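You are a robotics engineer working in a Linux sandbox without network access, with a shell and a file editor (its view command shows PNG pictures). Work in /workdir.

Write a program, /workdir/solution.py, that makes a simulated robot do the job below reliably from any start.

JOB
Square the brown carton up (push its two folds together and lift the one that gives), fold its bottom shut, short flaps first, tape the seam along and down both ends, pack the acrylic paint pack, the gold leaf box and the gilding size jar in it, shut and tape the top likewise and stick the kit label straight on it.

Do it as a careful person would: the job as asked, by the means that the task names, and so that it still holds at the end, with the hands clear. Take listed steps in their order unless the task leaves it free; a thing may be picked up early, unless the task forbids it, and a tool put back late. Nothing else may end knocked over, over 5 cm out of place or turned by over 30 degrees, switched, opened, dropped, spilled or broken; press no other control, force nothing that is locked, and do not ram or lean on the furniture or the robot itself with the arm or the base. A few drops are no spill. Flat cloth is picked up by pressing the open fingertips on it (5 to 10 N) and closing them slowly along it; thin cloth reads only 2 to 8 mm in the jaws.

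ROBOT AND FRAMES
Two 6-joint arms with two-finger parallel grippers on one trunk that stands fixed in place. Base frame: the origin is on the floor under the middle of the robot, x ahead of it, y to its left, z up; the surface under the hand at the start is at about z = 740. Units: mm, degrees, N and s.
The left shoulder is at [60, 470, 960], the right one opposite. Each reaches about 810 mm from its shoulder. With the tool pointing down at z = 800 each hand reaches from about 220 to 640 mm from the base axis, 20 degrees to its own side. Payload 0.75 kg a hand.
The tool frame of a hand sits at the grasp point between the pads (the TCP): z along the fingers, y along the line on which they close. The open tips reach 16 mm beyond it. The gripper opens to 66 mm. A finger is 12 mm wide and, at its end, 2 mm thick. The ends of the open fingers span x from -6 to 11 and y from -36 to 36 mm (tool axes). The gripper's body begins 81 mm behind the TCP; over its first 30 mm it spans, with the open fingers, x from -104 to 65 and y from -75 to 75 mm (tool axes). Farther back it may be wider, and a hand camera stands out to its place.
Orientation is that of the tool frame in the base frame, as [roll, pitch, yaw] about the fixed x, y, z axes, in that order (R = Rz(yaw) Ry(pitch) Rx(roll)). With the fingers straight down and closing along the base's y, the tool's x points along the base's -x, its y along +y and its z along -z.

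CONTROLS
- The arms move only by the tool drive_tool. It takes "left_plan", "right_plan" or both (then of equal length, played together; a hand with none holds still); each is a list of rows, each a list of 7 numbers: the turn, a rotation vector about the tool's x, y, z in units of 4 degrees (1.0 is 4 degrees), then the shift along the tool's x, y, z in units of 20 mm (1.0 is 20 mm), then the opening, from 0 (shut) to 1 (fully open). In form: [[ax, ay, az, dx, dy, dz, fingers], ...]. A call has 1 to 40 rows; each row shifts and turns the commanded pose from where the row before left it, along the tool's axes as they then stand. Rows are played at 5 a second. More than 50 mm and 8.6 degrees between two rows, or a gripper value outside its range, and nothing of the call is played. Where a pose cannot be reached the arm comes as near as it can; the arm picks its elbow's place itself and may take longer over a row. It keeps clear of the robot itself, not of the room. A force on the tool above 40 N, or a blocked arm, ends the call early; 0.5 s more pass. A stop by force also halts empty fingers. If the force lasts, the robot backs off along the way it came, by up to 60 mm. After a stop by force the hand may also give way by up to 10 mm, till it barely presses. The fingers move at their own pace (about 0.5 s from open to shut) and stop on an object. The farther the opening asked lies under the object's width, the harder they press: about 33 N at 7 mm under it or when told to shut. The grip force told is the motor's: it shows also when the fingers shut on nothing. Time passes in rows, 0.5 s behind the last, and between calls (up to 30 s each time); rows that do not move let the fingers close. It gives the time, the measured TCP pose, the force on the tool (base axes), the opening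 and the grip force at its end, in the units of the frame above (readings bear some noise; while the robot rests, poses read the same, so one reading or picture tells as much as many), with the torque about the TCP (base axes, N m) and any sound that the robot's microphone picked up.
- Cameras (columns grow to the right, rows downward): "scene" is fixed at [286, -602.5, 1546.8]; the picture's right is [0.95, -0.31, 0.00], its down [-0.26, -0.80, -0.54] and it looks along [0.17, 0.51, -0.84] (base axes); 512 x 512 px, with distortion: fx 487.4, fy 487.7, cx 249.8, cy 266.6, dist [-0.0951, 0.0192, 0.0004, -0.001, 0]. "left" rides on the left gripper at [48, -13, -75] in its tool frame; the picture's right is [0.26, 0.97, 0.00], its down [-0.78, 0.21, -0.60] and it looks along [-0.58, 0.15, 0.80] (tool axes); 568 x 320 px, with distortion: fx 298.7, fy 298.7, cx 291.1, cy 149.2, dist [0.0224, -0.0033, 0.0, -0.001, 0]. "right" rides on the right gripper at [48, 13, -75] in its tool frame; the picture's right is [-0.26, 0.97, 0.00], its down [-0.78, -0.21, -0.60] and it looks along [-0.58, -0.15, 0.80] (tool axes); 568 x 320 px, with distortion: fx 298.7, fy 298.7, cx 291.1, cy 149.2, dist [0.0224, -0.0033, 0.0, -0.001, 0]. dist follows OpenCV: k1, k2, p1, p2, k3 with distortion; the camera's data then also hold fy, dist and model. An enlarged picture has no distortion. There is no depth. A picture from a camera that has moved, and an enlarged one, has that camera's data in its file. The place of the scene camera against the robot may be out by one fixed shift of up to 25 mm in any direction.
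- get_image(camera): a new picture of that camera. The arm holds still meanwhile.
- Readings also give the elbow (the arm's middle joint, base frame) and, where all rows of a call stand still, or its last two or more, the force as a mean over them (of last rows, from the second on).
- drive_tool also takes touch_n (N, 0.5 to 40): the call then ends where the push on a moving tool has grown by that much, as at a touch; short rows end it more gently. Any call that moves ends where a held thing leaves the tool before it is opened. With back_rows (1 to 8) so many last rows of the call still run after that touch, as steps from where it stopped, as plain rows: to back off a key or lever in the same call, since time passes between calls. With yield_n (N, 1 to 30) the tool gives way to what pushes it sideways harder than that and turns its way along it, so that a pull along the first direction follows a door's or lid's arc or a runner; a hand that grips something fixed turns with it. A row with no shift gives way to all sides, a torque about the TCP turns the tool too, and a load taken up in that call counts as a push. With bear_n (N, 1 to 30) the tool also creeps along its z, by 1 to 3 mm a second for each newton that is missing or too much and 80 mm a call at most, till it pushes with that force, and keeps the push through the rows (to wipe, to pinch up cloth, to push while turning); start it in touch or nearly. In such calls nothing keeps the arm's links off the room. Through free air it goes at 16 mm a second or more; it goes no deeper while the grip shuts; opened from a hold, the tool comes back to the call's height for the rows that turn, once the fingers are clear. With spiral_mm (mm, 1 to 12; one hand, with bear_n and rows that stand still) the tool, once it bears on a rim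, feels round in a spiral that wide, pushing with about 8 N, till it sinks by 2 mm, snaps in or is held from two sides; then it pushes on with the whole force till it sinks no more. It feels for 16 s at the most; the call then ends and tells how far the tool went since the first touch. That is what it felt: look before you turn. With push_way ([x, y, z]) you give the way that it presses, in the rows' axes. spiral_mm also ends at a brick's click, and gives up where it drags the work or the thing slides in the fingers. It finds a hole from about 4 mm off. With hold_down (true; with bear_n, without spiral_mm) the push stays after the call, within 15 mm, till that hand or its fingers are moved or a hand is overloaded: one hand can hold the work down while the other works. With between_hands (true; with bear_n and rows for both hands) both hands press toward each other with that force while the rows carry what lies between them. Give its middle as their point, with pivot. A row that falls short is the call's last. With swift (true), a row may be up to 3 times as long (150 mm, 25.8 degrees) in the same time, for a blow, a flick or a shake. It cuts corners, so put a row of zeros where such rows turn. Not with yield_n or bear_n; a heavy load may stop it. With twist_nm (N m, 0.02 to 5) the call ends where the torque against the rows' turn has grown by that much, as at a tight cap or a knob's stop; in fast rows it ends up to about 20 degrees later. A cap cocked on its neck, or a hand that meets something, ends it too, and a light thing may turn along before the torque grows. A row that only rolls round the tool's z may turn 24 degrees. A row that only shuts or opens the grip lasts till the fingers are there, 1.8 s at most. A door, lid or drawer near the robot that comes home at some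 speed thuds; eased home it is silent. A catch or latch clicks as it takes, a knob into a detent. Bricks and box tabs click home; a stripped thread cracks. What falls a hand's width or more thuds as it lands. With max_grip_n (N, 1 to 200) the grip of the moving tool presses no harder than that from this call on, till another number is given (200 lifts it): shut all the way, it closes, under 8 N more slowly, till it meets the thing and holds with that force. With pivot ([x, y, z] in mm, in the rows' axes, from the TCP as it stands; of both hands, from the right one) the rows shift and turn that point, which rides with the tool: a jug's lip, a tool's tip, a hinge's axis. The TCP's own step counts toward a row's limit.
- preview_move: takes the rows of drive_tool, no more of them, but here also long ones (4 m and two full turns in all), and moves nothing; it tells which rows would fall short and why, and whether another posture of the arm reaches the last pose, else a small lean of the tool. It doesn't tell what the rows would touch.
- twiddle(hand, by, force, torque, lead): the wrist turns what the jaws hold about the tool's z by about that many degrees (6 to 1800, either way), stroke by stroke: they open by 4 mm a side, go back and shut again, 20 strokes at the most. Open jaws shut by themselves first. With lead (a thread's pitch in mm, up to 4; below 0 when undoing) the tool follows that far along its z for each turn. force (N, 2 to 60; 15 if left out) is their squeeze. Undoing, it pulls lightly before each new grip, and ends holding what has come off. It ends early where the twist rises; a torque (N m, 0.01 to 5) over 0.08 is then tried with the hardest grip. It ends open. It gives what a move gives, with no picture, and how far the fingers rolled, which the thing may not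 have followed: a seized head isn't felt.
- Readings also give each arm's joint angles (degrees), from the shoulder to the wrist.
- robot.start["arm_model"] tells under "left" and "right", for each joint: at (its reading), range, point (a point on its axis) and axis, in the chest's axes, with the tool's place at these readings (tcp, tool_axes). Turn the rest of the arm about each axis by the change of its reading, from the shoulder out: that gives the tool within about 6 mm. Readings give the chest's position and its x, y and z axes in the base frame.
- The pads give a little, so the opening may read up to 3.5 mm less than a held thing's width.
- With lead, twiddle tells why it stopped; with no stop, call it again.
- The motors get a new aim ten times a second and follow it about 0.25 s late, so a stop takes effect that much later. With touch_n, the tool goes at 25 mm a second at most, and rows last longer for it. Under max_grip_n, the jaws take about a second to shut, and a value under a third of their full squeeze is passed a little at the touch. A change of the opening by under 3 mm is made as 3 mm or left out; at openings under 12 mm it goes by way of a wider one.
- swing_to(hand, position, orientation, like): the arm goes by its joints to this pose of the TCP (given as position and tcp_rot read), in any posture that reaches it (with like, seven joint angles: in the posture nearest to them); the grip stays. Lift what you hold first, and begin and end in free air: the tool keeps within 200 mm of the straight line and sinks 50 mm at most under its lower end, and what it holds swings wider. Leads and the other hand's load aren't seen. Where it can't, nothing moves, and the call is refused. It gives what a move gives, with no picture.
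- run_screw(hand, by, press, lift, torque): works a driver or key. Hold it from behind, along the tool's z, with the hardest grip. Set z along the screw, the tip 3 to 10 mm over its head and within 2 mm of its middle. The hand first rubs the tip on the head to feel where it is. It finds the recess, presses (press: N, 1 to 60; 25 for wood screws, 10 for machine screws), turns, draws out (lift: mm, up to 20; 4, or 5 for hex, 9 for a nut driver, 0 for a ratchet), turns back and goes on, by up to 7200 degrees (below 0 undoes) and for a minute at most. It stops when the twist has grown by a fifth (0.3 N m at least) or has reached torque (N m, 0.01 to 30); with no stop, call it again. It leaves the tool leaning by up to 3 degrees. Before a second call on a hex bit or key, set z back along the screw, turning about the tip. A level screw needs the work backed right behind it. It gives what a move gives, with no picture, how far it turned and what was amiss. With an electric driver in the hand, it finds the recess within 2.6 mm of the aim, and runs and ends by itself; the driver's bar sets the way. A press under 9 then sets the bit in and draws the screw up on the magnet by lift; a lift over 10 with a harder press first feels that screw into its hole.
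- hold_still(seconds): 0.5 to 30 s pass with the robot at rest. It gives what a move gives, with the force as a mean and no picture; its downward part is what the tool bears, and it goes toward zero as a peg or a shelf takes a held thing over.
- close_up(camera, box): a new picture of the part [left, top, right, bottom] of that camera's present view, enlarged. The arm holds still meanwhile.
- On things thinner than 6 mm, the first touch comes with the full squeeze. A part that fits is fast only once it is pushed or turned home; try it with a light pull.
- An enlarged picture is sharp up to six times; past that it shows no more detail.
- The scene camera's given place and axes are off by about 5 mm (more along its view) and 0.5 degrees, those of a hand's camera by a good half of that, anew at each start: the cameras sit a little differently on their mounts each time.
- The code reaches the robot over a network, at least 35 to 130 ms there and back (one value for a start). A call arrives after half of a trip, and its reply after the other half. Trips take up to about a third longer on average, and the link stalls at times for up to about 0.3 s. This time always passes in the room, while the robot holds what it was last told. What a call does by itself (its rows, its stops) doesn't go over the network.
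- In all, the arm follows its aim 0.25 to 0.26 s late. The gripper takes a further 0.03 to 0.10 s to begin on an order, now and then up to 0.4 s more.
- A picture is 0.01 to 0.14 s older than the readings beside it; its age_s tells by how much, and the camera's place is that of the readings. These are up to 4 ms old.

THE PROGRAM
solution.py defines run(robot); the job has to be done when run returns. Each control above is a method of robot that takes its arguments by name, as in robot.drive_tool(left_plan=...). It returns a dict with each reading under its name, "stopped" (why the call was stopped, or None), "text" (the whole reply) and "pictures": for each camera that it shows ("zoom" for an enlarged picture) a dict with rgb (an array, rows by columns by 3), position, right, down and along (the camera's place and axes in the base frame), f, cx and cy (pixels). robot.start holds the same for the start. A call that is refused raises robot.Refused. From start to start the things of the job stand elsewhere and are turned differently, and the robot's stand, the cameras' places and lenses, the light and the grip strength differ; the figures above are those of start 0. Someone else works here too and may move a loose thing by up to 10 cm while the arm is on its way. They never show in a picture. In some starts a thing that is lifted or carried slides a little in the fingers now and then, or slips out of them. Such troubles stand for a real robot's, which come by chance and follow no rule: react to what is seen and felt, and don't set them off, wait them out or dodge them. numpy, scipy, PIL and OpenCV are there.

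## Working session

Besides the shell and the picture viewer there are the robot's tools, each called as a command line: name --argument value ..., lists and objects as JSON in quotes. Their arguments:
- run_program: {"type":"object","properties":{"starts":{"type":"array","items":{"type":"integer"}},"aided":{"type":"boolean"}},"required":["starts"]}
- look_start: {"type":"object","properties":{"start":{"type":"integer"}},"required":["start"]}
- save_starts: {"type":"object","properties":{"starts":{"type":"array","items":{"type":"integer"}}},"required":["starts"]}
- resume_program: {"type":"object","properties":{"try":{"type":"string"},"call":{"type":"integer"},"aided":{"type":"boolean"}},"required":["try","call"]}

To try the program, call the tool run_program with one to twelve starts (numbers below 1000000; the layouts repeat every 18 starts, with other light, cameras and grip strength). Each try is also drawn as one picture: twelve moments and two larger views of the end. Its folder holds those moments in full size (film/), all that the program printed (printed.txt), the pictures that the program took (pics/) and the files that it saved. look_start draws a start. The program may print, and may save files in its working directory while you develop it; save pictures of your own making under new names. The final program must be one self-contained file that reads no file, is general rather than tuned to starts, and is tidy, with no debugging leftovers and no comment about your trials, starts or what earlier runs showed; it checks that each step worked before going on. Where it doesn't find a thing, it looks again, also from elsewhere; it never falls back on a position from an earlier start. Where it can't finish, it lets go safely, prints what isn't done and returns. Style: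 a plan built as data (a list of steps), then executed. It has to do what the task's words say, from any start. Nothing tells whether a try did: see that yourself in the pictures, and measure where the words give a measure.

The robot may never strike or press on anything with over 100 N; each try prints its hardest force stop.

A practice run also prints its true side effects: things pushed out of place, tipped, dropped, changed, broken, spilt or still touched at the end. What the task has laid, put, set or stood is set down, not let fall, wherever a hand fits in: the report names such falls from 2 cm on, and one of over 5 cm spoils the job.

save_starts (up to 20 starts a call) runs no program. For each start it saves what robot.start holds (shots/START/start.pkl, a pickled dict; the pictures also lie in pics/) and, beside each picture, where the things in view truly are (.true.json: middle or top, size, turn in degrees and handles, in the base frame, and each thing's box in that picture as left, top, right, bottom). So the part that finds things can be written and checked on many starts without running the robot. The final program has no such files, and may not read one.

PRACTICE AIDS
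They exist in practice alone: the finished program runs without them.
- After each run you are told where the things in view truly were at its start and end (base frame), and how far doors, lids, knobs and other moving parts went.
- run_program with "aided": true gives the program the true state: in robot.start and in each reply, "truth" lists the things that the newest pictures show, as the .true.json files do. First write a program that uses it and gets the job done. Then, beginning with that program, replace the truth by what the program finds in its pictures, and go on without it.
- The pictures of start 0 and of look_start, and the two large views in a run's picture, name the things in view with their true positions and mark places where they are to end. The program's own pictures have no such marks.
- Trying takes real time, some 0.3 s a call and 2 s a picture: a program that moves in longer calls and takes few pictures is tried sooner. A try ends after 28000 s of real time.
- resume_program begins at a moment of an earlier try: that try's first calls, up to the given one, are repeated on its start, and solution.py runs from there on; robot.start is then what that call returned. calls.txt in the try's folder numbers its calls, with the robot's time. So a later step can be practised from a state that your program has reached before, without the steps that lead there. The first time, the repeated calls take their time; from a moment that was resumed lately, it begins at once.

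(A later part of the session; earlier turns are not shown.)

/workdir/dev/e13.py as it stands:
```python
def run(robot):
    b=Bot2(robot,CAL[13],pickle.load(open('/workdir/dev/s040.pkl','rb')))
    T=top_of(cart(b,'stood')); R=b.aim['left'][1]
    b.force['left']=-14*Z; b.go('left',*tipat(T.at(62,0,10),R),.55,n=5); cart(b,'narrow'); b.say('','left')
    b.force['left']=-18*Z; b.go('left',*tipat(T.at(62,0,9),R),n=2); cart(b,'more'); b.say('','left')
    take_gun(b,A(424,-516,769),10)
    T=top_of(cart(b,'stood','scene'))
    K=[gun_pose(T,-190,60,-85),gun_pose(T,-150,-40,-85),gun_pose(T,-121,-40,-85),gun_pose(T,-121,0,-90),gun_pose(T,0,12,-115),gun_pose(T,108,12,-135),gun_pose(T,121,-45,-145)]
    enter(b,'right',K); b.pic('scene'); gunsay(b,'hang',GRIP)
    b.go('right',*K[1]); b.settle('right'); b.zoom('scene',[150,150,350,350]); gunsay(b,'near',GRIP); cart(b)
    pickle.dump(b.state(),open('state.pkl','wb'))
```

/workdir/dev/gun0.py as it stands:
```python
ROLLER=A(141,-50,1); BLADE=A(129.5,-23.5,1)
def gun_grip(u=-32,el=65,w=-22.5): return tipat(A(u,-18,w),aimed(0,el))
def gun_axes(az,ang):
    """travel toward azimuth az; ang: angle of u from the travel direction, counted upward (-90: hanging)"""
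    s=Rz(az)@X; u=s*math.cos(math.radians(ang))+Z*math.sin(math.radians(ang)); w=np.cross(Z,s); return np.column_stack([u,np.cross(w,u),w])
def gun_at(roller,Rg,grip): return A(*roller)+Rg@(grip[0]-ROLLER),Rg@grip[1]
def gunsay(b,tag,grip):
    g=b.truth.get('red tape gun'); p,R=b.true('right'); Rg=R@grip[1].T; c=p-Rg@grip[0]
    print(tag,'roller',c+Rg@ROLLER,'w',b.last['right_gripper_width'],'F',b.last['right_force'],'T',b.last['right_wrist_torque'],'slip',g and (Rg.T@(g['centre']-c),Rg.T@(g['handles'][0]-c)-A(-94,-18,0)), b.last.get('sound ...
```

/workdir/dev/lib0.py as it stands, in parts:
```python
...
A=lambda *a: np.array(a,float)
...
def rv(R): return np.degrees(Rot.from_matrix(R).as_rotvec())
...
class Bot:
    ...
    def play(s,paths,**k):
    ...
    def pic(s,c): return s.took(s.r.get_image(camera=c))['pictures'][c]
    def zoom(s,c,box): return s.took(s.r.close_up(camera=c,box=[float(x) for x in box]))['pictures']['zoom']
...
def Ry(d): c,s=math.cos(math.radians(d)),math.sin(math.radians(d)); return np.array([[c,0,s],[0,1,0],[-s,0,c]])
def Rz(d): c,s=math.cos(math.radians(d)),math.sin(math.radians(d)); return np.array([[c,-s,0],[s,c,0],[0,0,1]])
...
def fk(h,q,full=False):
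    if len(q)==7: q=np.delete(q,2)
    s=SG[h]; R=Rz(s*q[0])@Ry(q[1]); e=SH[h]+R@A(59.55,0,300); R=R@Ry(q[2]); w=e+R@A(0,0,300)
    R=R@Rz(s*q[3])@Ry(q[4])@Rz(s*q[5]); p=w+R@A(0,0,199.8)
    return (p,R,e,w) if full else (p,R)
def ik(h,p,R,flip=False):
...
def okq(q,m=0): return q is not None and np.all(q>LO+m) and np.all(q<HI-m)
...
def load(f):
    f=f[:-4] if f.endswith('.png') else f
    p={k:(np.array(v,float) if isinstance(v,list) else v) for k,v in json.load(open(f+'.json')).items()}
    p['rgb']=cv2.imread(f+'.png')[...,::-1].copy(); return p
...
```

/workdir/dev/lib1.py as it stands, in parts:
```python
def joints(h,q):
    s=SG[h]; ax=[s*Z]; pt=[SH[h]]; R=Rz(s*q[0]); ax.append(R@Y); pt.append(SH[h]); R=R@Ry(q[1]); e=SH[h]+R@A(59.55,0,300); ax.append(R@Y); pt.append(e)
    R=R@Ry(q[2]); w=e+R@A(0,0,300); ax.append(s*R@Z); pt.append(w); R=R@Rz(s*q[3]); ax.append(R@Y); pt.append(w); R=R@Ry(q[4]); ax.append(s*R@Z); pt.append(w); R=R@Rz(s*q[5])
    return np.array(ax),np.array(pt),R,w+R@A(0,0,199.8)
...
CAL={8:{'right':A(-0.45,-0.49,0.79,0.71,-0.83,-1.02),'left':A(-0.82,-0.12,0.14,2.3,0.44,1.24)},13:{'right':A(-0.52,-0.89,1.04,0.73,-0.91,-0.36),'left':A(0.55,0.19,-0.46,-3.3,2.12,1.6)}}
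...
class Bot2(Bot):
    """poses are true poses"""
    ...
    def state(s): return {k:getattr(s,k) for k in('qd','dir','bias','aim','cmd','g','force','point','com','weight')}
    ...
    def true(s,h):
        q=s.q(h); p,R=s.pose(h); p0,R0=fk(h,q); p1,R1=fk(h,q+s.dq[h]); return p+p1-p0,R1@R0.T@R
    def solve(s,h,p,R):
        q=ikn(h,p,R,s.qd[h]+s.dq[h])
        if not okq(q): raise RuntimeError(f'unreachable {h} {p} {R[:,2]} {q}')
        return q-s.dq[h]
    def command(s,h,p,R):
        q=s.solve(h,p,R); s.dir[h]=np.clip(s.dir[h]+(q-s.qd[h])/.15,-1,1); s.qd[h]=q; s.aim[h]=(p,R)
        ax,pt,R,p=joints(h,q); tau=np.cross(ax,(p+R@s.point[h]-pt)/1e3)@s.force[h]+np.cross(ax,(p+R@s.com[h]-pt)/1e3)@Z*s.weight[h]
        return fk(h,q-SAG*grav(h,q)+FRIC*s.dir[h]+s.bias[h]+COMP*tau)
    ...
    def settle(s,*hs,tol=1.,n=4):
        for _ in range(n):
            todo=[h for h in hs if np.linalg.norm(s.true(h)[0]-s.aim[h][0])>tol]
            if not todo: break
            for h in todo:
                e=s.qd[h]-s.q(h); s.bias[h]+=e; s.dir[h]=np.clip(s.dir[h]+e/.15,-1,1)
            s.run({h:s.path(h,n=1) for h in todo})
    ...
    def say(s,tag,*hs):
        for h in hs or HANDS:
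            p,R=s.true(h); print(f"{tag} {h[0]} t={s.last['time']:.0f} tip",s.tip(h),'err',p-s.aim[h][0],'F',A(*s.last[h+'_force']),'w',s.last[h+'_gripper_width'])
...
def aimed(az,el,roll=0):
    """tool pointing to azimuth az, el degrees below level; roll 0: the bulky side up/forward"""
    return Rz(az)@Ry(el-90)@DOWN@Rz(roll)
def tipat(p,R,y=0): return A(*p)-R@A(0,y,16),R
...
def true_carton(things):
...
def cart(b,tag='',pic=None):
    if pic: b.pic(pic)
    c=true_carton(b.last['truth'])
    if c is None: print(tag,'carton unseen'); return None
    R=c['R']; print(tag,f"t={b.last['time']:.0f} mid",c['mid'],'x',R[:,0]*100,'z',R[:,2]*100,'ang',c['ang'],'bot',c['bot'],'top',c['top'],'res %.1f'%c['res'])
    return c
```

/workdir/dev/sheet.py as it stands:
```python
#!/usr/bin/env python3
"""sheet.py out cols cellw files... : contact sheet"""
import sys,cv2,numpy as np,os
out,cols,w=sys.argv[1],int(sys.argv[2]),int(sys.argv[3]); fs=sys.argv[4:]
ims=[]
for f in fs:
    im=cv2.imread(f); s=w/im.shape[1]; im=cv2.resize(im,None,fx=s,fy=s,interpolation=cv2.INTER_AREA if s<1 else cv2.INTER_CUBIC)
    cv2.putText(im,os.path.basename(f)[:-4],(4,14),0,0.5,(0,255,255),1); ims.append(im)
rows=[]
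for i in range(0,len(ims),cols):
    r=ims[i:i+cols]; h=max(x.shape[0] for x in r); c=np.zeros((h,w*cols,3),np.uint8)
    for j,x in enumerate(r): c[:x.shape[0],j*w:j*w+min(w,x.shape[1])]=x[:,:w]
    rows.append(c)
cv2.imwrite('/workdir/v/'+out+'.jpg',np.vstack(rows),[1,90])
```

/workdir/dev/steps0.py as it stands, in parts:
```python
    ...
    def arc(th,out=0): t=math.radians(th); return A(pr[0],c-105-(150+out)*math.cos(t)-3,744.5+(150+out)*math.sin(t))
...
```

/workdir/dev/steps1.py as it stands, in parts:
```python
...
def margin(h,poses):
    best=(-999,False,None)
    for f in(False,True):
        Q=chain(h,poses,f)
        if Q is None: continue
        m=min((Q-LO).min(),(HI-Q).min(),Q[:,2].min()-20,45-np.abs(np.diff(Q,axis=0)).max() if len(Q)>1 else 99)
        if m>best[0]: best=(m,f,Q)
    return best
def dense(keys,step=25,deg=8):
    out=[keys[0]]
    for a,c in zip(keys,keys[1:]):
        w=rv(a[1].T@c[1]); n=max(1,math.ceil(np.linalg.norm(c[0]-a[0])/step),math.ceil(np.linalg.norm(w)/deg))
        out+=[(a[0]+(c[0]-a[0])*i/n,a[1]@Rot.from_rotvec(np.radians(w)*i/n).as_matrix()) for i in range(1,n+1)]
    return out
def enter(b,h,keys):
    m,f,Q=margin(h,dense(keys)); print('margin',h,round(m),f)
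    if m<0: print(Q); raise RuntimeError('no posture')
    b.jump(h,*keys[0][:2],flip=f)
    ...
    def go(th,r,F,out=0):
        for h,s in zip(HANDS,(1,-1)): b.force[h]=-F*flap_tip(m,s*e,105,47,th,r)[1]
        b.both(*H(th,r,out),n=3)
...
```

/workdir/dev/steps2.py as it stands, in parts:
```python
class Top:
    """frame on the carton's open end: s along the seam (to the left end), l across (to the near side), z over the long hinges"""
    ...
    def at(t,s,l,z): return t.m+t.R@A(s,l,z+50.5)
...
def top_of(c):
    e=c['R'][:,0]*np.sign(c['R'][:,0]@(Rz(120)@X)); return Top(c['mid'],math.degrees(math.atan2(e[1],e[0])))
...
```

```bash
cd /workdir; cat > dev/gun1.py <<'E'
GRIP=gun_grip(); HELD=(GRIP[0]-A(3,0,0),GRIP[1])
def gun_cloud():
    t=np.radians(np.arange(0,360,20)); ring=lambda c,r,ws:[(c[0]+r*math.cos(a),c[1]+r*math.sin(a),w) for a in t for w in ws]
    return np.array(ring((33,7.5),55,(-25,0,25))+ring((141,-50),12.5,(-27,0,27))+[(u,v,w) for u in range(-153,-20,19) for v in(-29,-7) for w in(-20,20)]+[(129.5,-23.5,w) for w in(-25,0,25)],float)
def take_gun(b,G,yaw,grip=GRIP):
    Rg=Rz(yaw); p,R=G+Rg@grip[0],Rg@grip[1]; h='right'
    enter(b,h,[(p-110*R[:,2],R),(p,R),(p+230*Z,R)]); b.pic('right')
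    b.go(h,p-25*R[:,2],R,.55); b.settle(h); b.go(h,p,R,step=10); b.settle(h,n=1)
    b.go(h,g=0,n=4,max_grip_n=200); gunsay(b,'shut',grip)
    b.weight[h]=4; b.com[h]=grip[1].T@(A(5,-10,0)-grip[0]); b.point[h]=grip[1].T@(ROLLER-grip[0])
    b.go(h,p+40*Z,step=10); gunsay(b,'40',grip); b.go(h,p+230*Z,step=20); gunsay(b,'up',grip)
def gun_pose(T,s,z,a,l=0,grip=HELD): return gun_at(T.at(s,l,z+3.5),gun_axes(T.az,a),grip)
def smooth(h,poses,Q,point,soft,sq=6.):
    """joint path that keeps `point` (tool axes) on the poses' way and gives a little in the turn; soft: tool axis about which it gives most"""
    Q=np.array(Q,float); n=len(Q); D=np.kron(np.diff(np.eye(n),axis=0),np.diag([.3,.3,.3,1,.3,1]))/sq
    for it in range(25):
        H=D.T@D+np.eye(6*n)*1e-3; g=D.T@(D@Q.ravel())
        for i,(p,R) in enumerate(poses):
            ax,pt,R1,p1=joints(h,Q[i]); P=p1+R1@point; w=R@soft; Wt=np.eye(3)/.7+np.outer(w,w)*(1/3-1/.7)
            J=np.vstack([np.radians(np.cross(ax,P-pt)).T/.1,Wt@ax.T]); r=np.r_[(P-p-R@point)/.1,Wt@rv(R1@R.T)]
            H[6*i:6*i+6,6*i:6*i+6]+=J.T@J; g[6*i:6*i+6]+=J.T@r
        d=-np.linalg.solve(H,g).reshape(n,6); Q+=d*min(1,15/np.abs(d).max())
        if np.abs(d).max()<.02: break
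    return Q
def stroke_joints(poses,grip=HELD):
    Q=[]
    for p,R in poses:
        qs=[ik('right',p,R,f) for f in(False,True)]; Q.append(min(qs,key=lambda q:abs(q[3]-90)))
    Q=np.array(Q); Q[:,5]=np.degrees(np.unwrap(np.radians(Q[:,5]+Q[:,3])))-90; Q[:,3]=90; Q[:,5]-=360*np.round(Q[:,5].mean()/360)
    return smooth('right',poses,Q,grip[1].T@(ROLLER-grip[0]),grip[1].T@Z)
def run_q(b,h,Q,F=None,**k):
    rows=[]
    for i,q in enumerate(Q):
        if F is not None: b.force[h]=F[i]
        rows.append((*b.command_q(h,q),b.g[h]))
    r=b.play({h:rows},**k)
    if r['stopped']: cart(b,'stop'); b.say('stop'); raise RuntimeError('stopped')
    return r
def glide(b,h,q1):
    q0=b.qd[h]+b.dq[h]; n=int(max(np.abs(q1-q0)/A(2.5,2.5,2.5,4,4,4)))+1
    return run_q(b,h,[q0+(q1-q0)*k for k in np.arange(1,n+1)/n])
E
python - <<'E'
s=open('/workdir/dev/lib1.py').read()
s=s.replace("""    def command(s,h,p,R):
        q=s.solve(h,p,R); s.dir[h]""","""    def command(s,h,p,R): return s.command_q(h,s.solve(h,p,R)+s.dq[h])
    def command_q(s,h,q):
        p,R=fk(h,q); q=q-s.dq[h]; s.dir[h]""")
open('/workdir/dev/lib1.py','w').write(s)
E
dev/mk.sh lib0.py vis0.py lib1.py gun0.py col0.py steps0.py steps1.py steps2.py gun1.py e13.py; python - <<'E'
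exec(open('/workdir/solution.py').read())
import time
for zz in(865.5,794):
 for az in(120,140,160):
  T=Top((380,-125,zz),az); grip=HELD
  K=dense([gun_pose(T,-190,60,-85),gun_pose(T,-150,-40,-85),gun_pose(T,-121,-40,-85),gun_pose(T,-121,0,-90),gun_pose(T,-108,12,-95),gun_pose(T,0,12,-105),gun_pose(T,108,12,-135),gun_pose(T,121,0,-145),gun_pose(T,121,-45,-145),gun_pose(T,121,-45,-110)],12,3)
  t=time.time(); Q=stroke_joints(K); E=np.array([GRIP[1]@rv(R.T@fk('right',q)[1]) for q,(p,R) in zip(Q,K)])
  print(zz,az,len(K),'%.1fs'%(time.time()-t),'lo',Q.min(0),'hi',Q.max(0),'step',np.abs(np.diff(Q,axis=0)).max(0),'err uvw',np.abs(E).max(0))
E
```

```text
865.5 120 70 0.3s lo [  8.3 -16.5  59.   47.  -77.7  39.7] hi [ 88.9  43.1 124.  130.8  31.  133. ] step [19.3  3.4  3.5 26.1 26.4 36.3] err uvw [ 1.1  6.4 13.9]
865.5 140 70 0.3s lo [  8.  -12.6  83.2  47.  -62.4  38.5] hi [ 95.   22.1 118.3 126.   48.9 121.6] step [22.4  2.6  3.2 28.5 31.3 41.8] err uvw [ 0.9  6.1 13.1]
865.5 160 70 0.3s lo [ 11.6 -16.9  49.   55.9 -50.4  53. ] hi [ 98.   30.4 130.9  95.4  68.6 118.1] step [ 7.9  2.   4.1 12.3 10.6 15.3] err uvw [0.5 4.6 4.1]
794 120 70 0.3s lo [  7.9  -8.7  65.1  71.8 -75.6  43.1] hi [ 88.9  48.9 131.2 137.8  23.9 105.6] step [ 5.8  2.5  3.3 11.3  7.2  9.7] err uvw [0.5 1.6 5.1]
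794 140 70 0.2s lo [  8.1  -5.   94.7  68.9 -62.9  67. ] hi [ 95.   30.3 122.6  97.3  42.6 100.7] step [4.3 2.  2.  6.2 5.3 5.5] err uvw [0.3 1.5 2.8]
794 160 70 0.3s lo [ 11.6  -8.4  64.4  34.1 -56.6  51.3] hi [ 98.   29.5 136.7 102.6  61.7 128.3] step [16.7  2.1  6.5 23.6 25.3 17.7] err uvw [ 2.   4.2 12.1]
```

```bash
cd /workdir; python - <<'E'
s=open('/workdir/dev/gun1.py').read()
s=s.replace("""    for it in range(25):
        H=D.T@D+np.eye(6*n)*1e-3;""","""    for it in range(40):
        H=D.T@D+np.eye(6*n)*max(1e-3,.5**it);""").replace("Q+=d*min(1,15/np.abs(d).max())","Q+=d")
s=s.replace("""        qs=[ik('right',p,R,f) for f in(False,True)]; Q.append(min(qs,key=lambda q:abs(q[3]-90)))
    Q=np.array(Q); Q[:,5]=np.degrees(np.unwrap(np.radians(Q[:,5]+Q[:,3])))-90; Q[:,3]=90; Q[:,5]-=360*np.round(Q[:,5].mean()/360)
""","""        q=ik('right',p,R); M=(Rz(q[0])@Ry(q[1]+q[2]+90-90)@Rz(90)).T@R; q5=math.degrees(math.atan2(M[0,2],M[2,2])); M=Ry(q5).T@M
        Q.append([*q[:3],90,q5,math.degrees(math.atan2(M[1,0],M[0,0]))])
""")
open('/workdir/dev/gun1.py','w').write(s)
E
cat > dev/e13.py <<'E'
def stroke_keys(T):
    return [gun_pose(T,-190,60,-85),gun_pose(T,-150,-40,-85),gun_pose(T,-121,-40,-85),gun_pose(T,-121,0,-90),gun_pose(T,-108,12,-95),gun_pose(T,0,12,-105),gun_pose(T,108,12,-135),gun_pose(T,121,0,-145),gun_pose(T,121,-45,-145),gun_pose(T,121,-45,-110)]
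def run(robot):
    b=Bot2(robot,CAL[13],pickle.load(open('/workdir/dev/s040.pkl','rb')))
    T=top_of(cart(b,'stood')); R=b.aim['left'][1]
    b.force['left']=-14*Z; b.go('left',*tipat(T.at(62,0,10),R),.55,n=5); cart(b,'narrow'); b.say('','left')
    b.force['left']=-18*Z; b.go('left',*tipat(T.at(62,0,9),R),n=2); cart(b,'more'); b.say('','left')
    take_gun(b,A(424,-516,769),10)
    T=top_of(cart(b,'stood','scene'))
    K=dense(stroke_keys(T),12,3); Q=stroke_joints(K)
    glide(b,'right',Q[0]); b.pic('scene'); gunsay(b,'hang',HELD)
    b.go('right',*stroke_keys(T)[1]); b.settle('right'); b.zoom('scene',[150,150,350,350]); gunsay(b,'near',HELD); cart(b); b.pic('right')
    pickle.dump(b.state(),open('state.pkl','wb'))
E
dev/mk.sh lib0.py vis0.py lib1.py gun0.py col0.py steps0.py steps1.py steps2.py gun1.py e13.py; python - <<'E'
exec(open('/workdir/solution.py').read())
import time
for zz in(794,865.5):
 for az in(120,160,140):
  T=Top((380,-125,zz),az); grip=HELD
  K=dense(stroke_keys(T),12,3)
  t=time.time(); Q=stroke_joints(K); E=np.array([GRIP[1]@rv(R.T@fk('right',q)[1]) for q,(p,R) in zip(Q,K)])
  print(zz,az,len(K),'%.1fs'%(time.time()-t),'lo',Q.min(0),'hi',Q.max(0),'step',np.abs(np.diff(Q,axis=0)).max(0),'err uvw',np.abs(E).max(0))
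print(Q[::6])
G=A(424,-516,769); Rg=Rz(10); p,R=G+Rg@grip[0],Rg@grip[1]
m,f,Q0=margin('right',dense([(p-110*R[:,2],R),(p,R),(p+230*Z,R)])); print(m,f,Q0[-1])
C=(gun_cloud()-grip[0])@grip[1]
for k in np.linspace(0,1,6):
    p,R=fk('right',Q0[-1]+(Q[0]-Q0[-1])*k); P=C@R.T+p; print(k,p,P.min(0),P.max(0))
E
```

```text
794 120 70 0.4s lo [  7.9  -8.7  65.1  71.8 -75.6  43.1] hi [ 88.9  48.9 131.2 137.8  23.9 105.6] step [ 5.8  2.5  3.3 11.3  7.2  9.7] err uvw [0.5 1.6 5.1]
794 160 70 0.5s lo [ 11.6 -10.6  64.4  34.1 -56.6  53.2] hi [ 98.   29.5 136.7 100.9  61.7 128.3] step [11.4  2.5  4.8 16.1 16.5 12.6] err uvw [ 3.1  5.3 12.1]
794 140 70 0.3s lo [  8.1  -5.   94.7  68.9 -62.9  67. ] hi [ 95.   30.3 122.6  97.3  42.6 100.7] step [4.3 2.  2.  6.2 5.3 5.5] err uvw [0.3 1.5 2.8]
865.5 120 70 0.5s lo [  8.3 -16.   59.   47.  -77.7  36.4] hi [ 88.9  43.1 125.2 139.1  31.  133. ] step [ 7.7  3.1  4.3 14.5 11.4 16.9] err uvw [ 1.1 10.1  6.9]
865.5 160 70 0.6s lo [ 11.6 -16.7  49.   54.1 -50.4  54.8] hi [ 98.   30.4 130.9  93.4  68.6 118.1] step [ 9.7  1.9  4.4 11.4 13.7 15.1] err uvw [0.7 3.3 8. ]
865.5 140 70 0.6s lo [  8.  -14.2  83.2  51.1 -62.4  34.9] hi [ 95.   22.1 116.3 129.6  48.9 117.3] step [13.6  3.1  2.8 22.  17.2 29.3] err uvw [ 1.2 13.9 11. ]
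[[  8.    8.   83.2  57.4  48.9 117.3]
 [ 10.9   6.5  98.   68.4  40.2 102.5]
 [ 16.1   4.2 107.7  77.2  33.3  93.6]
 [ 23.   -3.3 106.2  59.6  26.9 108.3]
 [ 30.4  -7.6 110.6  56.7  20.5 113.7]
 [ 53.7 -10.4 114.1 129.6 -14.3  34.9]
 [ 65.7  -7.3 112.9 110.5 -25.8  52.7]
 [ 79.5  -0.3 108.8 100.2 -41.7  58.3]
 [ 90.1   9.4 100.7  97.5 -55.1  55. ]
 [ 95.   19.1  98.   92.3 -62.4  55.9]
 [ 91.7  16.4 104.6  90.5 -56.2  67.2]
 [ 83.3   5.5 111.1  93.6 -41.9  75. ]]
21.061491042360657 False [-19.4 -16.5 124.4  15.5  51.  -37. ]
0.0 [ 386. -541.  991.] [ 274.5 -571.1  972. ] [ 583.9 -447.9 1026. ]
0.2 [ 439.7 -499.9 1021.7] [ 326.7 -598.5  990.6] [ 623.4 -438.4 1081.5]
0.4 [ 486.2 -450.7 1054.2] [ 383.9 -601.2  973.8] [ 632.9 -375.5 1116. ]
0.6000000000000001 [ 523.9 -394.8 1088.2] [ 442.6 -541.9  943.2] [ 641.4 -317.7 1171.8]
0.8 [ 551.2 -334.2 1123.3] [ 498.2 -430.   931.4] [ 647.  -278.7 1232.3]
1.0 [ 567.5 -270.9 1158.9] [ 499.3 -343.6  967. ] [ 635.  -217.7 1270.7]
```

```bash
cd /workdir; python - <<'E'
s=open('/workdir/dev/gun1.py').read()
s=s.replace("GRIP=gun_grip();","GRIP=tipat(A(-32,-18,-22.5),aimed(0,65,180));")
s=s.replace("""        if np.abs(d).max()<.02: break
    return Q""","""        if np.abs(d).max()<.02: break
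    return Q,cost""").replace("g=D.T@(D@Q.ravel())","g=D.T@(D@Q.ravel()); cost=g@Q.ravel()").replace("g[6*i:6*i+6]+=J.T@r","g[6*i:6*i+6]+=J.T@r; cost+=r@r")
s=s.replace("""    return smooth('right',poses,Q,grip[1].T@(ROLLER-grip[0]),grip[1].T@Z)""","""    out=[smooth('right',poses,q,grip[1].T@(ROLLER-grip[0]),grip[1].T@Z) for q in(Q,[ik('right',*p) for p in poses])]
    print('costs',[round(c) for _,c in out])
    return min((o for o in out if all(okq(q,3) for q in o[0])),key=lambda o:o[1])[0]""")
open('/workdir/dev/gun1.py','w').write(s)
s=open('/workdir/dev/e13.py').read()
s=s.replace("gun_pose(T,-108,12,-95),gun_pose(T,0,12,-105)","gun_pose(T,-108,12,-92),gun_pose(T,30,12,-95)")
s=s.replace("glide(b,'right',Q[0]);","q=b.qd['right'].copy(); q[3]=0; q[4]=180-q[1]-q[2]; glide(b,'right',q); q[5]=Q[0][5]; glide(b,'right',q); gunsay(b,'spun',HELD); glide(b,'right',Q[0]);")
open('/workdir/dev/e13.py','w').write(s)
E
dev/mk.sh lib0.py vis0.py lib1.py gun0.py col0.py steps0.py steps1.py steps2.py gun1.py e13.py; python - <<'E'
exec(open('/workdir/solution.py').read())
import time
for zz in(794,865.5):
 for az in(120,160,140):
  T=Top((380,-125,zz),az); grip=HELD
  K=dense(stroke_keys(T),12,3)
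  t=time.time(); Q=stroke_joints(K); E=np.array([GRIP[1]@rv(R.T@fk('right',q)[1]) for q,(p,R) in zip(Q,K)])
  print(zz,az,len(K),'%.1fs'%(time.time()-t),'lo',Q.min(0),'hi',Q.max(0),'step',np.abs(np.diff(Q,axis=0)).max(0),'err uvw',np.abs(E).max(0))
G=A(424,-516,769); Rg=Rz(10); p,R=G+Rg@grip[0],Rg@grip[1]
m,f,Q0=margin('right',dense([(p-110*R[:,2],R),(p,R),(p+230*Z,R)])); print(m,f,Q0[-1],Q[0])
C=(gun_cloud()-grip[0])@grip[1]
q=Q0[-1].copy(); q[3]=0; q[4]=180-q[1]-q[2]; q[5]=Q[0][5]
for k in np.linspace(0,1,6):
    p,R=fk('right',q+(Q[0]-q)*k); P=C@R.T+p; print(k,p,P.min(0),P.max(0),(R@grip[1].T)[:,2]*100)
E
```

```text
costs [75, 23462]
794 120 70 0.9s lo [   7.9   -8.7   65.1   71.8  -75.6 -136.7] hi [ 88.9  48.9 131.1 137.6  23.9 -74.4] step [ 5.1  2.5  3.4 10.2  6.   9.9] err uvw [0.4 1.7 4. ]
costs [189126, 3848]
794 160 70 1.0s lo [  11.6  -10.6   64.4   34.1  -56.6 -119.9] hi [ 98.   29.5 136.7  98.9  61.7 -51.7] step [11.2  2.3  4.1 15.1 15.9 11.5] err uvw [ 2.8  5.4 11.5]
costs [26, 241]
794 140 70 0.7s lo [   8.1   -5.1   94.7   68.9  -62.9 -113. ] hi [ 95.   30.3 122.3  97.3  42.6 -79.3] step [3.4 2.  2.  4.5 3.8 4.7] err uvw [0.1 1.1 1.5]
costs [9354, 85]
865.5 120 70 0.9s lo [  8.3 -14.   59.  -78.9   3.  -65.8] hi [ 88.9  43.1 123.8  62.9  77.7  74.3] step [3.3 2.6 3.4 8.9 4.6 9. ] err uvw [0.5 0.8 6.3]
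costs [89166, 117]
865.5 160 70 0.7s lo [  11.6  -15.7   49.  -109.3    6.2  -85.4] hi [ 98.   30.4 130.9  70.2  68.6  86.1] step [ 4.5  1.9  4.1 14.2  5.3 14.1] err uvw [0.3 0.5 4.3]
costs [1359661, 67]
865.5 140 70 0.8s lo [  8.  -10.3  83.2 -90.5  12.3 -86.8] hi [ 95.   22.1 113.3  77.2  62.4  77. ] step [ 3.1  1.9  2.6 10.2  3.4  9.9] err uvw [0.1 0.2 1.6]
21.06149104236068 False [-19.4 -16.5 124.4  15.5  51.  143. ] [  8.    8.   83.2  57.4  48.9 -62.7]
0.0 [ 302.8 -555.6  972.3] [ 137.7 -682.1  872.5] [ 387.5 -475.1 1044.7] [-30.8 -29.   90.6]
0.2 [ 376.7 -510.8  995.9] [ 227.9 -634.4  858.9] [ 450.3 -435.1 1087.2] [-45.6 -42.2  78.4]
0.4 [ 442.3 -456.9 1028.1] [ 314.5 -573.4  861.9] [ 502.4 -390.8 1133.1] [-56.3 -54.8  61.9]
0.6000000000000001 [ 496.9 -396.7 1067.4] [ 391.9 -501.3  881.8] [ 548.  -345.4 1180.3] [-62.6 -65.5  42.3]
0.8 [ 538.8 -333.7 1111.8] [ 454.5 -423.2  917.6] [ 599.1 -301.4 1226.7] [-64.9 -73.   21.2]
1.0 [ 567.5 -270.9 1158.9] [ 499.3 -343.6  967. ] [ 635.  -217.7 1270.7] [-64.2 -76.6  -0.2]
```

```bash
cd /workdir; sed -i "s/q=b.qd\['right'\].copy(); q\[3\]=0; q\[4\]=180-q\[1\]-q\[2\];/q=A(-10,0,93,0,87,b.qd['right'][5]);/" dev/e13.py; dev/mk.sh lib0.py vis0.py lib1.py gun0.py col0.py steps0.py steps1.py steps2.py gun1.py e13.py; grep -n "A(-10,0" solution.py
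```

```text
610:    q=A(-10,0,93,0,87,b.qd['right'][5]); glide(b,'right',q); q[5]=Q[0][5]; glide(b,'right',q); gunsay(b,'spun',HELD); glide(b,'right',Q[0]); b.pic('scene'); gunsay(b,'hang',HELD)
```

resume_program --try "runs/040_start13" --call 189 --aided true

```text
start 13: the program ran to its end; ended at 424 s after 21 calls; force stops 0; side effects: kit carton back bottom is still touched; kit carton front bottom is still touched; kit gun is still touched; picture: runs/042_start13/film.png
truly, at the start (base frame, mm): brown carton middle [410.0, -125.0, 742.0], turned -90.0 degrees; acrylic paint pack middle [320.0, 199.0, 754.0], turned 149.0 degrees; brown carton inside top [365.0, -125.0, 818.0], turned -90.0 degrees; gold leaf box middle [301.0, 39.0, 756.0], turned 50.0 degrees; gilding size jar middle [423.0, 211.0, 760.0], turned 166.0 degrees; kit label middle [505.0, 90.0, 815.0], turned -90.0 degrees; brown carton left bottom flap middle [325.0, -95.0, 748.0], turned to 0.0 degrees (shut 90.0, open 0.0); brown carton front bottom flap middle [321.0, -125.0, 742.0], turned to 0.0 degrees (shut 90.0, open 0.0); brown carton left wall middle [410.0, -95.0, 748.0], turned to 2.0 degrees (shut 90.0, open 0.0); brown carton back bottom flap middle [321.0, -275.0, 751.0], turned to 0.0 degrees (shut 90.0, open 0.0); brown carton back wall middle [410.0, -275.0, 751.0], turned to 178.0 degrees (shut 90.0, open 0.0); brown carton right bottom flap middle [325.0, -305.0, 744.0], turned to -0.0 degrees (shut 90.0, open 0.0); brown carton left top flap middle [495.0, -95.0, 748.0], turned to 0.0 degrees (shut 90.0, open 0.0); label feeder middle [531.0, 90.0, 777.0], turned -90.0 degrees; brown carton front top flap middle [499.0, -125.0, 742.0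], turned to 0.0 degrees (shut 90.0, open 0.0); brown carton right wall middle [410.0, -305.0, 744.0], turned to 2.0 degrees (shut 90.0, open 0.0)
truly, at the end (base frame, mm): brown carton middle [330.0, -171.0, 866.0], turned -42.0 degrees; brown carton inside top [381.0, -114.0, 911.0], turned -42.0 degrees; gold leaf box middle [333.0, 363.0, 756.0], turned 89.0 degrees; brown carton left bottom flap middle [332.0, -71.0, 913.0], turned to 89.7 degrees (shut 90.0, open 0.0); red tape gun middle [543.0, -257.0, 1018.0], turned 139.0 degrees; brown carton front bottom flap middle [356.0, -143.0, 917.0], turned to 90.0 degrees (shut 90.0, open 0.0); brown carton left wall middle [304.0, -44.0, 866.0], turned to 87.6 degrees (shut 90.0, open 0.0); brown carton back bottom flap middle [412.0, -89.0, 917.0], turned to 90.0 degrees (shut 90.0, open 0.0); brown carton right bottom flap middle [436.0, -161.0, 913.0], turned to 89.7 degrees (shut 90.0, open 0.0); brown carton front top flap middle [329.0, -173.0, 778.0], turned to -2.8 degrees (shut 90.0, open 0.0); brown carton right wall middle [463.0, -187.0, 866.0], turned to 87.6 degrees (shut 90.0, open 0.0); brown carton right top flap middle [463.0, -188.0, 781.0], turned to 0.0 degrees (shut 90.0, open 0.0); leaflet middle [759.0, -230.0, 873.0], turned -90.0 degrees; label feeder middle [531.0, 90.0, 777.0], turned -90.0 degrees
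truly, parts that move: brown carton left bottom flap turns from 90 (shut) to 0 (open) degrees: 0 at the start, 0 to 89.7 on the way, 89.7 at the end; brown carton front bottom flap turns from 90 (shut) to 0 (open) degrees: 0 at the start, 0 to 90 on the way, 90 at the end; brown carton left wall turns from 90 (shut) to 0 (open) degrees: 2 at the start, 2 to 87.6 on the way, 87.6 at the end; brown carton back bottom flap turns from 90 (shut) to 0 (open) degrees: 0 at the start, 0 to 90 on the way, 90 at the end; brown carton back wall turns from 90 (shut) to 0 (open) degrees: 178 at the start, 91.9 to 178 on the way, 92.4 at the end; brown carton right bottom flap turns from 90 (shut) to 0 (open) degrees: -0 at the start, -0 to 89.7 on the way, 89.7 at the end; brown carton left top flap turns from 90 (shut) to 0 (open) degrees: 0 at the start, 0 to 0 on the way, 0 at the end; brown carton front top flap turns from 90 (shut) to 0 (open) degrees: 0 at the start, -3.3 to 0 on the way, -2.8 at the end
stood t=386 mid [ 378.8 -124.4  865.1] x [ 76.9 -63.9   0.3] z [ -0.2   0.3 100. ] ang 87.4 bot [80.5 89.6 85.4 89.5] top [-3.3 -0.   nan  nan] res 1.3
narrow t=388 mid [ 382.2 -118.6  865. ] x [ 74.5 -66.7   0.3] z [  0.1   0.5 100. ] ang 88.1 bot [85.3 89.6 87.7 89.5] top [-2.8  0.   nan  nan] res 1.5
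 l t=388 tip [320.6 -89.2 929.8] err [-10.4  -4.3   4.2] F [-0.6 -8.5  6.1] w 37.0
more t=389 mid [ 382.8 -117.1  865.4] x [ 74.4 -66.8   0.6] z [ -0.    0.8 100. ] ang 87.6 bot [89.2 89.7 89.7 89.7] top [-2.8  0.   nan  nan] res 1.7
 l t=389 tip [320.4 -87.4 927.1] err [-10.5  -2.6   2.6] F [-0.9 -3.8  8.8] w 36.5
margin right 21 False
shut roller [ 573.  -540.6  769.5] w 21.8 F [-4.9, 2.1, 3.6] T [0.04, 0.0, -0.1] slip (array([-0.6, -0.2, -0. ]), array([ 0.1,  0.6, -0.6])) 
40 roller [ 572.  -538.   808.1] w 21.8 F [0.6, 0.6, -8.9] T [-0.23, 0.19, 0.01] slip (array([ 0.4, -0.6,  0.2]), array([ 1. ,  0.5, -0.3])) 
up roller [ 570.8 -543.5  997.8] w 21.8 F [1.2, -0.8, -9.0] T [-0.15, 0.07, 0.02] slip (array([ 1.3, -1.1,  1.5]), array([ 1.3, -0. ,  0.4])) 
stood t=401 mid [ 383.5 -116.3  865.1] x [ 74.4 -66.9   0.3] z [  0.    0.4 100. ] ang 87.6 bot [90.  89.7 90.  89.7] top [-2.8  0.   nan  nan] res 1.3
costs [1312132, 63]
spun roller [ 282.1 -644.1  978.9] w 21.8 F [-3.3, 0.3, -5.8] T [0.27, -0.2, -0.04] slip (array([-5.5,  0.4, -0.3]), array([-5.7,  1.7, -1.2])) 
hang roller [ 519.6 -245.4  974.5] w 21.8 F [-10.3, -1.0, -7.2] T [-0.03, 0.12, 0.1] slip (array([-3.5, -1.3, -2.1]), array([-3.5,  0.7, -2.4])) 
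near roller [ 496.1 -216.9  878.8] w 21.8 F [1.6, 2.0, -3.0] T [-0.01, 0.0, -0.11] slip (array([-3. , -0.6, -1. ]), array([-2.9,  0.7, -1.9])) 
 t=424 mid [ 383.8 -116.1  865.1] x [ 74.4 -66.8   0.3] z [  0.1   0.5 100. ] ang 87.6 bot [90.  89.7 90.  89.7] top [-2.8  0.   nan  nan] res 1.4
```

```bash
cd /workdir; cp runs/042_start13/state.pkl dev/s042.pkl; tail -3 runs/042_start13/calls.txt; cat > dev/e14.py <<'E'
def stroke_way(d=40,fe=4,ft=8):
    """(s, z, gun angle, force along s, force down)"""
    r=12.5; h=108.5; arc=lambda c,ts,a,f:[(c+r*math.sin(math.radians(t)),r*math.cos(math.radians(t)),a,-f*math.sin(math.radians(t)),f*math.cos(math.radians(t))) for t in ts]
    W=[(-h-r-k,-d,-85,f,0) for k,f in((28,0),(18,0),(10,0),(4,0),(0,0),(0,fe/2),(0,fe),(0,fe))]
    W+=[(-h-r,z,-85+5*(-1-z/d),fe,0) for z in np.arange(-d+5,0,5)]+arc(-h,range(-90,1,15),-90,fe)
    W+=[(s,r,-90-5*(s+h)/140,0,ft) for s in np.arange(-h+8,32,8)]
    W+=[(s,r,-95-40*(s-30)/78,0,ft) for s in np.arange(34,h,4)]
    W+=[(s,z,-135-10*i/6,fs,fz) for i,(s,z,_,fs,fz) in enumerate(arc(h,range(0,91,15),0,fe))]
    W+=[(h+r,z,-145,-fe,0) for z in np.arange(-5,-d-6,-5)]
    return np.array(W)
seen=set()
def news(b):
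    for t in b.last['truth']:
        if t['name'] not in seen and 'carton' not in t['name'] or 'tape' in t['name'] and 'gun' not in t['name']: seen.add(t['name']); print('NEW',t)
def run(robot):
    b=Bot2(robot,CAL[13],pickle.load(open('/workdir/dev/s042.pkl','rb'))); h='right'
    T=top_of(cart(b,'stood','scene')); W=stroke_way(); grip=GRIP
    Q=stroke_joints([gun_pose(T,s,z,a,0,grip) for s,z,a,_,_ in W],grip); F=[T.R@A(fs,0,-fz) for *_,fs,fz in W]
    seen.update(t['name'] for t in b.last['truth'])
    for i,j in((0,5),(5,8),(8,15),(15,22),(22,30),(30,36)):
        r=run_q(b,h,Q[i:j],F[i:j]); c=cart(b,j); p,R=b.true(h); Rg=R@grip[1].T
        print('   want',W[j-1],'roller',T.R.T@(p+Rg@(ROLLER-grip[0])-A(*c['mid'][:2],919.5)),'F',T.R.T@r['right_force'],r.get('sound')); news(b)
    print(r['text'])
    b.zoom('scene',[170,150,350,330]); b.pic('left'); news(b)
    pickle.dump(b.state(),open('state.pkl','wb'))
E
dev/mk.sh lib0.py vis0.py lib1.py gun0.py col0.py steps0.py steps1.py steps2.py gun1.py e14.py
```

```text
208 423.9 s drive_tool
209 424.0 s close_up
210 424.1 s get_image
```

resume_program --try "runs/042_start13" --call 210 --aided true

```text
start 13: the program ran to its end; ended at 437 s after 9 calls; force stops 0; side effects: kit carton back bottom is still touched; kit carton front bottom is still touched; kit gun is still touched; picture: runs/043_start13/film.png
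truly, at the start (base frame, mm): brown carton middle [410.0, -125.0, 742.0], turned -90.0 degrees; acrylic paint pack middle [320.0, 199.0, 754.0], turned 149.0 degrees; brown carton inside top [365.0, -125.0, 818.0], turned -90.0 degrees; gold leaf box middle [301.0, 39.0, 756.0], turned 50.0 degrees; gilding size jar middle [423.0, 211.0, 760.0], turned 166.0 degrees; kit label middle [505.0, 90.0, 815.0], turned -90.0 degrees; brown carton left bottom flap middle [325.0, -95.0, 748.0], turned to 0.0 degrees (shut 90.0, open 0.0); brown carton front bottom flap middle [321.0, -125.0, 742.0], turned to 0.0 degrees (shut 90.0, open 0.0); brown carton left wall middle [410.0, -95.0, 748.0], turned to 2.0 degrees (shut 90.0, open 0.0); brown carton back bottom flap middle [321.0, -275.0, 751.0], turned to 0.0 degrees (shut 90.0, open 0.0); brown carton back wall middle [410.0, -275.0, 751.0], turned to 178.0 degrees (shut 90.0, open 0.0); brown carton right bottom flap middle [325.0, -305.0, 744.0], turned to -0.0 degrees (shut 90.0, open 0.0); brown carton left top flap middle [495.0, -95.0, 748.0], turned to 0.0 degrees (shut 90.0, open 0.0); label feeder middle [531.0, 90.0, 777.0], turned -90.0 degrees; brown carton front top flap middle [499.0, -125.0, 742.0], turned to 0.0 degrees (shut 90.0, open 0.0); brown carton right wall middle [410.0, -305.0, 744.0], turned to 2.0 degrees (shut 90.0, open 0.0)
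truly, at the end (base frame, mm): brown carton middle [330.0, -171.0, 866.0], turned -42.0 degrees; acrylic paint pack middle [320.0, 199.0, 754.0], turned 149.0 degrees; brown carton inside top [381.0, -113.0, 911.0], turned -42.0 degrees; gold leaf box middle [333.0, 363.0, 756.0], turned 89.0 degrees; gilding size jar middle [423.0, 211.0, 760.0], turned 166.0 degrees; kit label middle [505.0, 90.0, 815.0], turned -90.0 degrees; brown carton left bottom flap middle [332.0, -71.0, 913.0], turned to 90.0 degrees (shut 90.0, open 0.0); red tape gun middle [410.0, -139.0, 1075.0], turned -49.0 degrees; brown carton front bottom flap middle [356.0, -142.0, 917.0], turned to 90.3 degrees (shut 90.0, open 0.0); brown carton left wall middle [304.0, -44.0, 866.0], turned to 87.6 degrees (shut 90.0, open 0.0); brown carton back bottom flap middle [412.0, -89.0, 917.0], turned to 90.3 degrees (shut 90.0, open 0.0); brown carton back wall middle [437.0, -60.0, 866.0], turned to 92.4 degrees (shut 90.0, open 0.0); brown carton right bottom flap middle [436.0, -160.0, 913.0], turned to 90.0 degrees (shut 90.0, open 0.0); brown carton front top flap middle [329.0, -172.0, 778.0], turned to -2.8 degrees (shut 90.0, open 0.0); brown carton right wall middle [463.0, -187.0, 866.0], turned to 87.6 degrees (shut 90.0, open 0.0); brown carton right top flap middle [463.0, -187.0, 781.0], turned to 0.0 degrees (shut 90.0, open 0.0)
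truly, parts that move: brown carton left bottom flap turns from 90 (shut) to 0 (open) degrees: 0 at the start, 0 to 90 on the way, 90 at the end; brown carton front bottom flap turns from 90 (shut) to 0 (open) degrees: 0 at the start, 0 to 90.3 on the way, 90.3 at the end; brown carton left wall turns from 90 (shut) to 0 (open) degrees: 2 at the start, 2 to 87.6 on the way, 87.6 at the end; brown carton back bottom flap turns from 90 (shut) to 0 (open) degrees: 0 at the start, 0 to 90.3 on the way, 90.3 at the end; brown carton back wall turns from 90 (shut) to 0 (open) degrees: 178 at the start, 91.9 to 178 on the way, 92.4 at the end; brown carton right bottom flap turns from 90 (shut) to 0 (open) degrees: -0 at the start, -0 to 90 on the way, 90 at the end; brown carton left top flap turns from 90 (shut) to 0 (open) degrees: 0 at the start, 0 to 0 on the way, 0 at the end; brown carton front top flap turns from 90 (shut) to 0 (open) degrees: 0 at the start, -3.3 to 0 on the way, -2.8 at the end
stood t=424 mid [ 383.8 -116.2  864.9] x [ 74.4 -66.8   0.4] z [  0.2   0.8 100. ] ang 87.6 bot [90.  89.7 90.  89.7] top [-2.8  0.   nan  nan] res 1.5
costs [1232678, 47]
5 t=427 mid [ 383.8 -116.2  864.9] x [ 74.4 -66.8   0.4] z [  0.2   0.8 100. ] ang 87.6 bot [90.  89.7 90.  89.7] top [-2.8  0.   nan  nan] res 1.5
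   want [-121.  -40.  -85.    0.    0.] roller [-126.3   -1.1  -41.6] F [-6.1 -8.7 -5.3] None
8 t=428 mid [ 383.8 -115.6  865. ] x [ 74.5 -66.8   0.2] z [  0.2   0.6 100. ] ang 87.6 bot [90.1 89.8 90.1 89.8] top [-2.8  0.   nan  nan] res 1.0
   want [-121.  -40.  -85.    4.    0.] roller [-123.    -0.2  -41.2] F [-5.6 -4.7 -5.4] None
15 t=430 mid [ 383.8 -115.6  865. ] x [ 74.5 -66.8   0.2] z [  0.2   0.6 100. ] ang 87.6 bot [90.1 89.8 90.1 89.8] top [-2.8  0.   nan  nan] res 1.0
   want [-121.    -5.   -89.4    4.     0. ] roller [-122.7    1.1   -8.1] F [ -5.8  -0.5 -10.1] None
22 t=432 mid [ 383.8 -115.6  865. ] x [ 74.5 -66.8   0.2] z [  0.2   0.6 100. ] ang 87.6 bot [90.1 89.8 90.1 89.8] top [-2.8  0.   nan  nan] res 1.0
   want [-108.5   12.5  -90.    -0.     4. ] roller [-113.2    0.3   10. ] F [-5.8 -9.  -3.7] None
30 t=434 mid [ 383.8 -115.6  865.1] x [ 74.4 -66.8   0.2] z [  0.2   0.5 100. ] ang 87.6 bot [90.3 90.  90.3 90. ] top [-2.8  0.   nan  nan] res 1.0
   want [-44.5  12.5 -92.3   0.    8. ] roller [-47.8   1.4  12.1] F [-3.9 -7.9  0.4] None
36 t=436 mid [ 383.8 -115.6  865.1] x [ 74.4 -66.8   0.2] z [  0.2   0.5 100. ] ang 87.6 bot [90.3 90.  90.3 90. ] top [-2.8  0.   nan  nan] res 1.0
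   want [  3.5  12.5 -94.    0.    8. ] roller [ 0.9  1.9 12.1] F [-2.8 -8.7  2.6] None
time: 436.3
left_position: [314.5, -80.1, 939.5]
left_tcp_rot: [-176.5, 41.9, 130.1]
left_force: [-1.0, -2.1, 8.6]
left_wrist_torque: [-0.01, 0.03, -0.05]
left_gripper_width: 36.5
left_grip_force: 1.5
left_joint angles: [68.0, 28.4, 0.0, 82.6, -18.0, 28.9, 29.3]
left_elbow: [133.1, 289.0, 1195.9]
right_position: [401.6, -116.3, 1111.3]
right_tcp_rot: [-169.5, 63.7, -121.9]
right_force: [7.9, 4.6, 2.6]
right_wrist_torque: [-0.03, 0.19, 0.0]
right_gripper_width: 21.8
right_grip_force: 33.9
right_joint angles: [45.8, -7.6, 0.0, 110.4, 2.3, 13.1, -7.7]
right_elbow: [73.9, -455.9, 1264.8]
right joints allow a turn about the tool's z of: [180.0, -170.0]
chest position: [-0.1, 0.0, 959.9]
chest axes: [[1.0, 0.0, 0.0001], [0.0, 1.0, 0.0001], [-0.0001, -0.0001, 1.0]]
heard: rip
```

```bash
cd /workdir; ls runs/043_start13/pics | grep png; python dev/sheet.py a 2 640 $(ls runs/043_start13/pics/*.png | tail -2); python - <<'E'
import pickle
E
```

```text
252_right.png
253_scene.png
260_zoom.png
261_left.png
```

View /workdir/v/a.jpg

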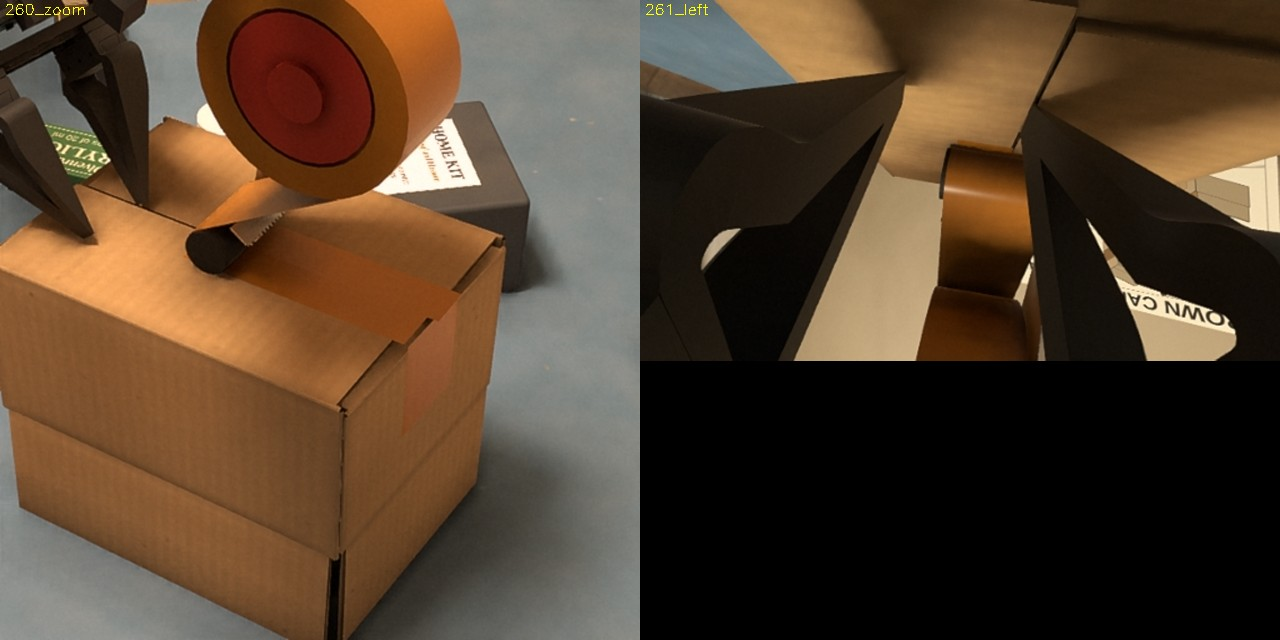

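```bash
cd /workdir; cp runs/043_start13/state.pkl dev/s043.pkl; tail -1 runs/043_start13/calls.txt; python - <<'E'
s=open('/workdir/dev/e14.py').read().split('def run(')[0]
open('/workdir/dev/tape0.py','w').write(s+'''
def heard(b): return [l for l in b.last['text'].split('\\n') if l.startswith('heard')]
def roll_on(b,T,W,Q,cuts,grip=GRIP):
    h='right'; F=[T.R@A(fs,0,-fz) for *_,fs,fz in W]
    for i,j in zip(cuts,cuts[1:]):
        r=run_q(b,h,Q[i:j],F[i:j]); c=true_carton(r['truth']); p,R=b.true(h); Rg=R@grip[1].T
        print(j,'want',W[j-1],'roller',T.R.T@(p+Rg@(ROLLER-grip[0])-T.at(0,0,3.5)),'F',T.R.T@r['right_force'],heard(b),'carton',T.R.T@(c['mid']-T.m),'%.1f'%(top_of(c).az-T.az),c['bot'][[0,2]]); news(b)
''')
E
cat > dev/e15.py <<'E'
def run(robot):
    b=Bot2(robot,CAL[13],pickle.load(open('/workdir/dev/s043.pkl','rb'))); h='right'
    T=top_of(cart(b,'stood','scene')); W=stroke_way()[35:]; grip=GRIP; print([k for k in b.last])
    n=len(W); d=-W[-1,1]
    def cutrow(a,f,back=0):
        u=A(math.cos(math.radians(a)),math.sin(math.radians(a))); v=A(u[1],-u[0]); rel=-11.5*u+26.5*v
        return (108.5+max(12.5,-rel[0])+back,-d-back/2,a,-f,0)
    W=np.vstack([W,[cutrow(a,4) for a in range(-142,-108,3)],[cutrow(-109,0,k) for k in range(0,61,6)]])
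    Q=stroke_joints([gun_pose(T,s,z,a,0,grip) for s,z,a,_,_ in W],grip)
    seen.update(t['name'] for t in b.last['truth'])
    b.force['left']*=0; p,R=b.true('left'); b.go('left',*b.aim['left'],n=2); b.go('left',p+50*Z,R); cart(b,'left off')
    R=aimed(-98,50,0); P=T.at(10,-58,3.5); b.go('left',*tipat(P+40*Z,R),0); b.settle('left'); b.go('left',*tipat(P+6*Z,R)); b.force['left']=-12*Z; b.go('left',*tipat(P+6*Z,R),n=4); cart(b,'left on'); b.say('','left')
    roll_on(b,T,W,Q,[0,12,n-16,n-9,n-5,n]); b.zoom('scene',[130,130,330,330])
    roll_on(b,T,W,Q,[n,n+4,n+6,n+8,n+10,n+12,n+15,n+19,len(W)])
    b.zoom('scene',[130,130,330,330]); news(b)
    pickle.dump(b.state(),open('state.pkl','wb'))
E
dev/mk.sh lib0.py vis0.py lib1.py gun0.py col0.py steps0.py steps1.py steps2.py gun1.py tape0.py e15.py
```

```text
219 436.6 s get_image
```

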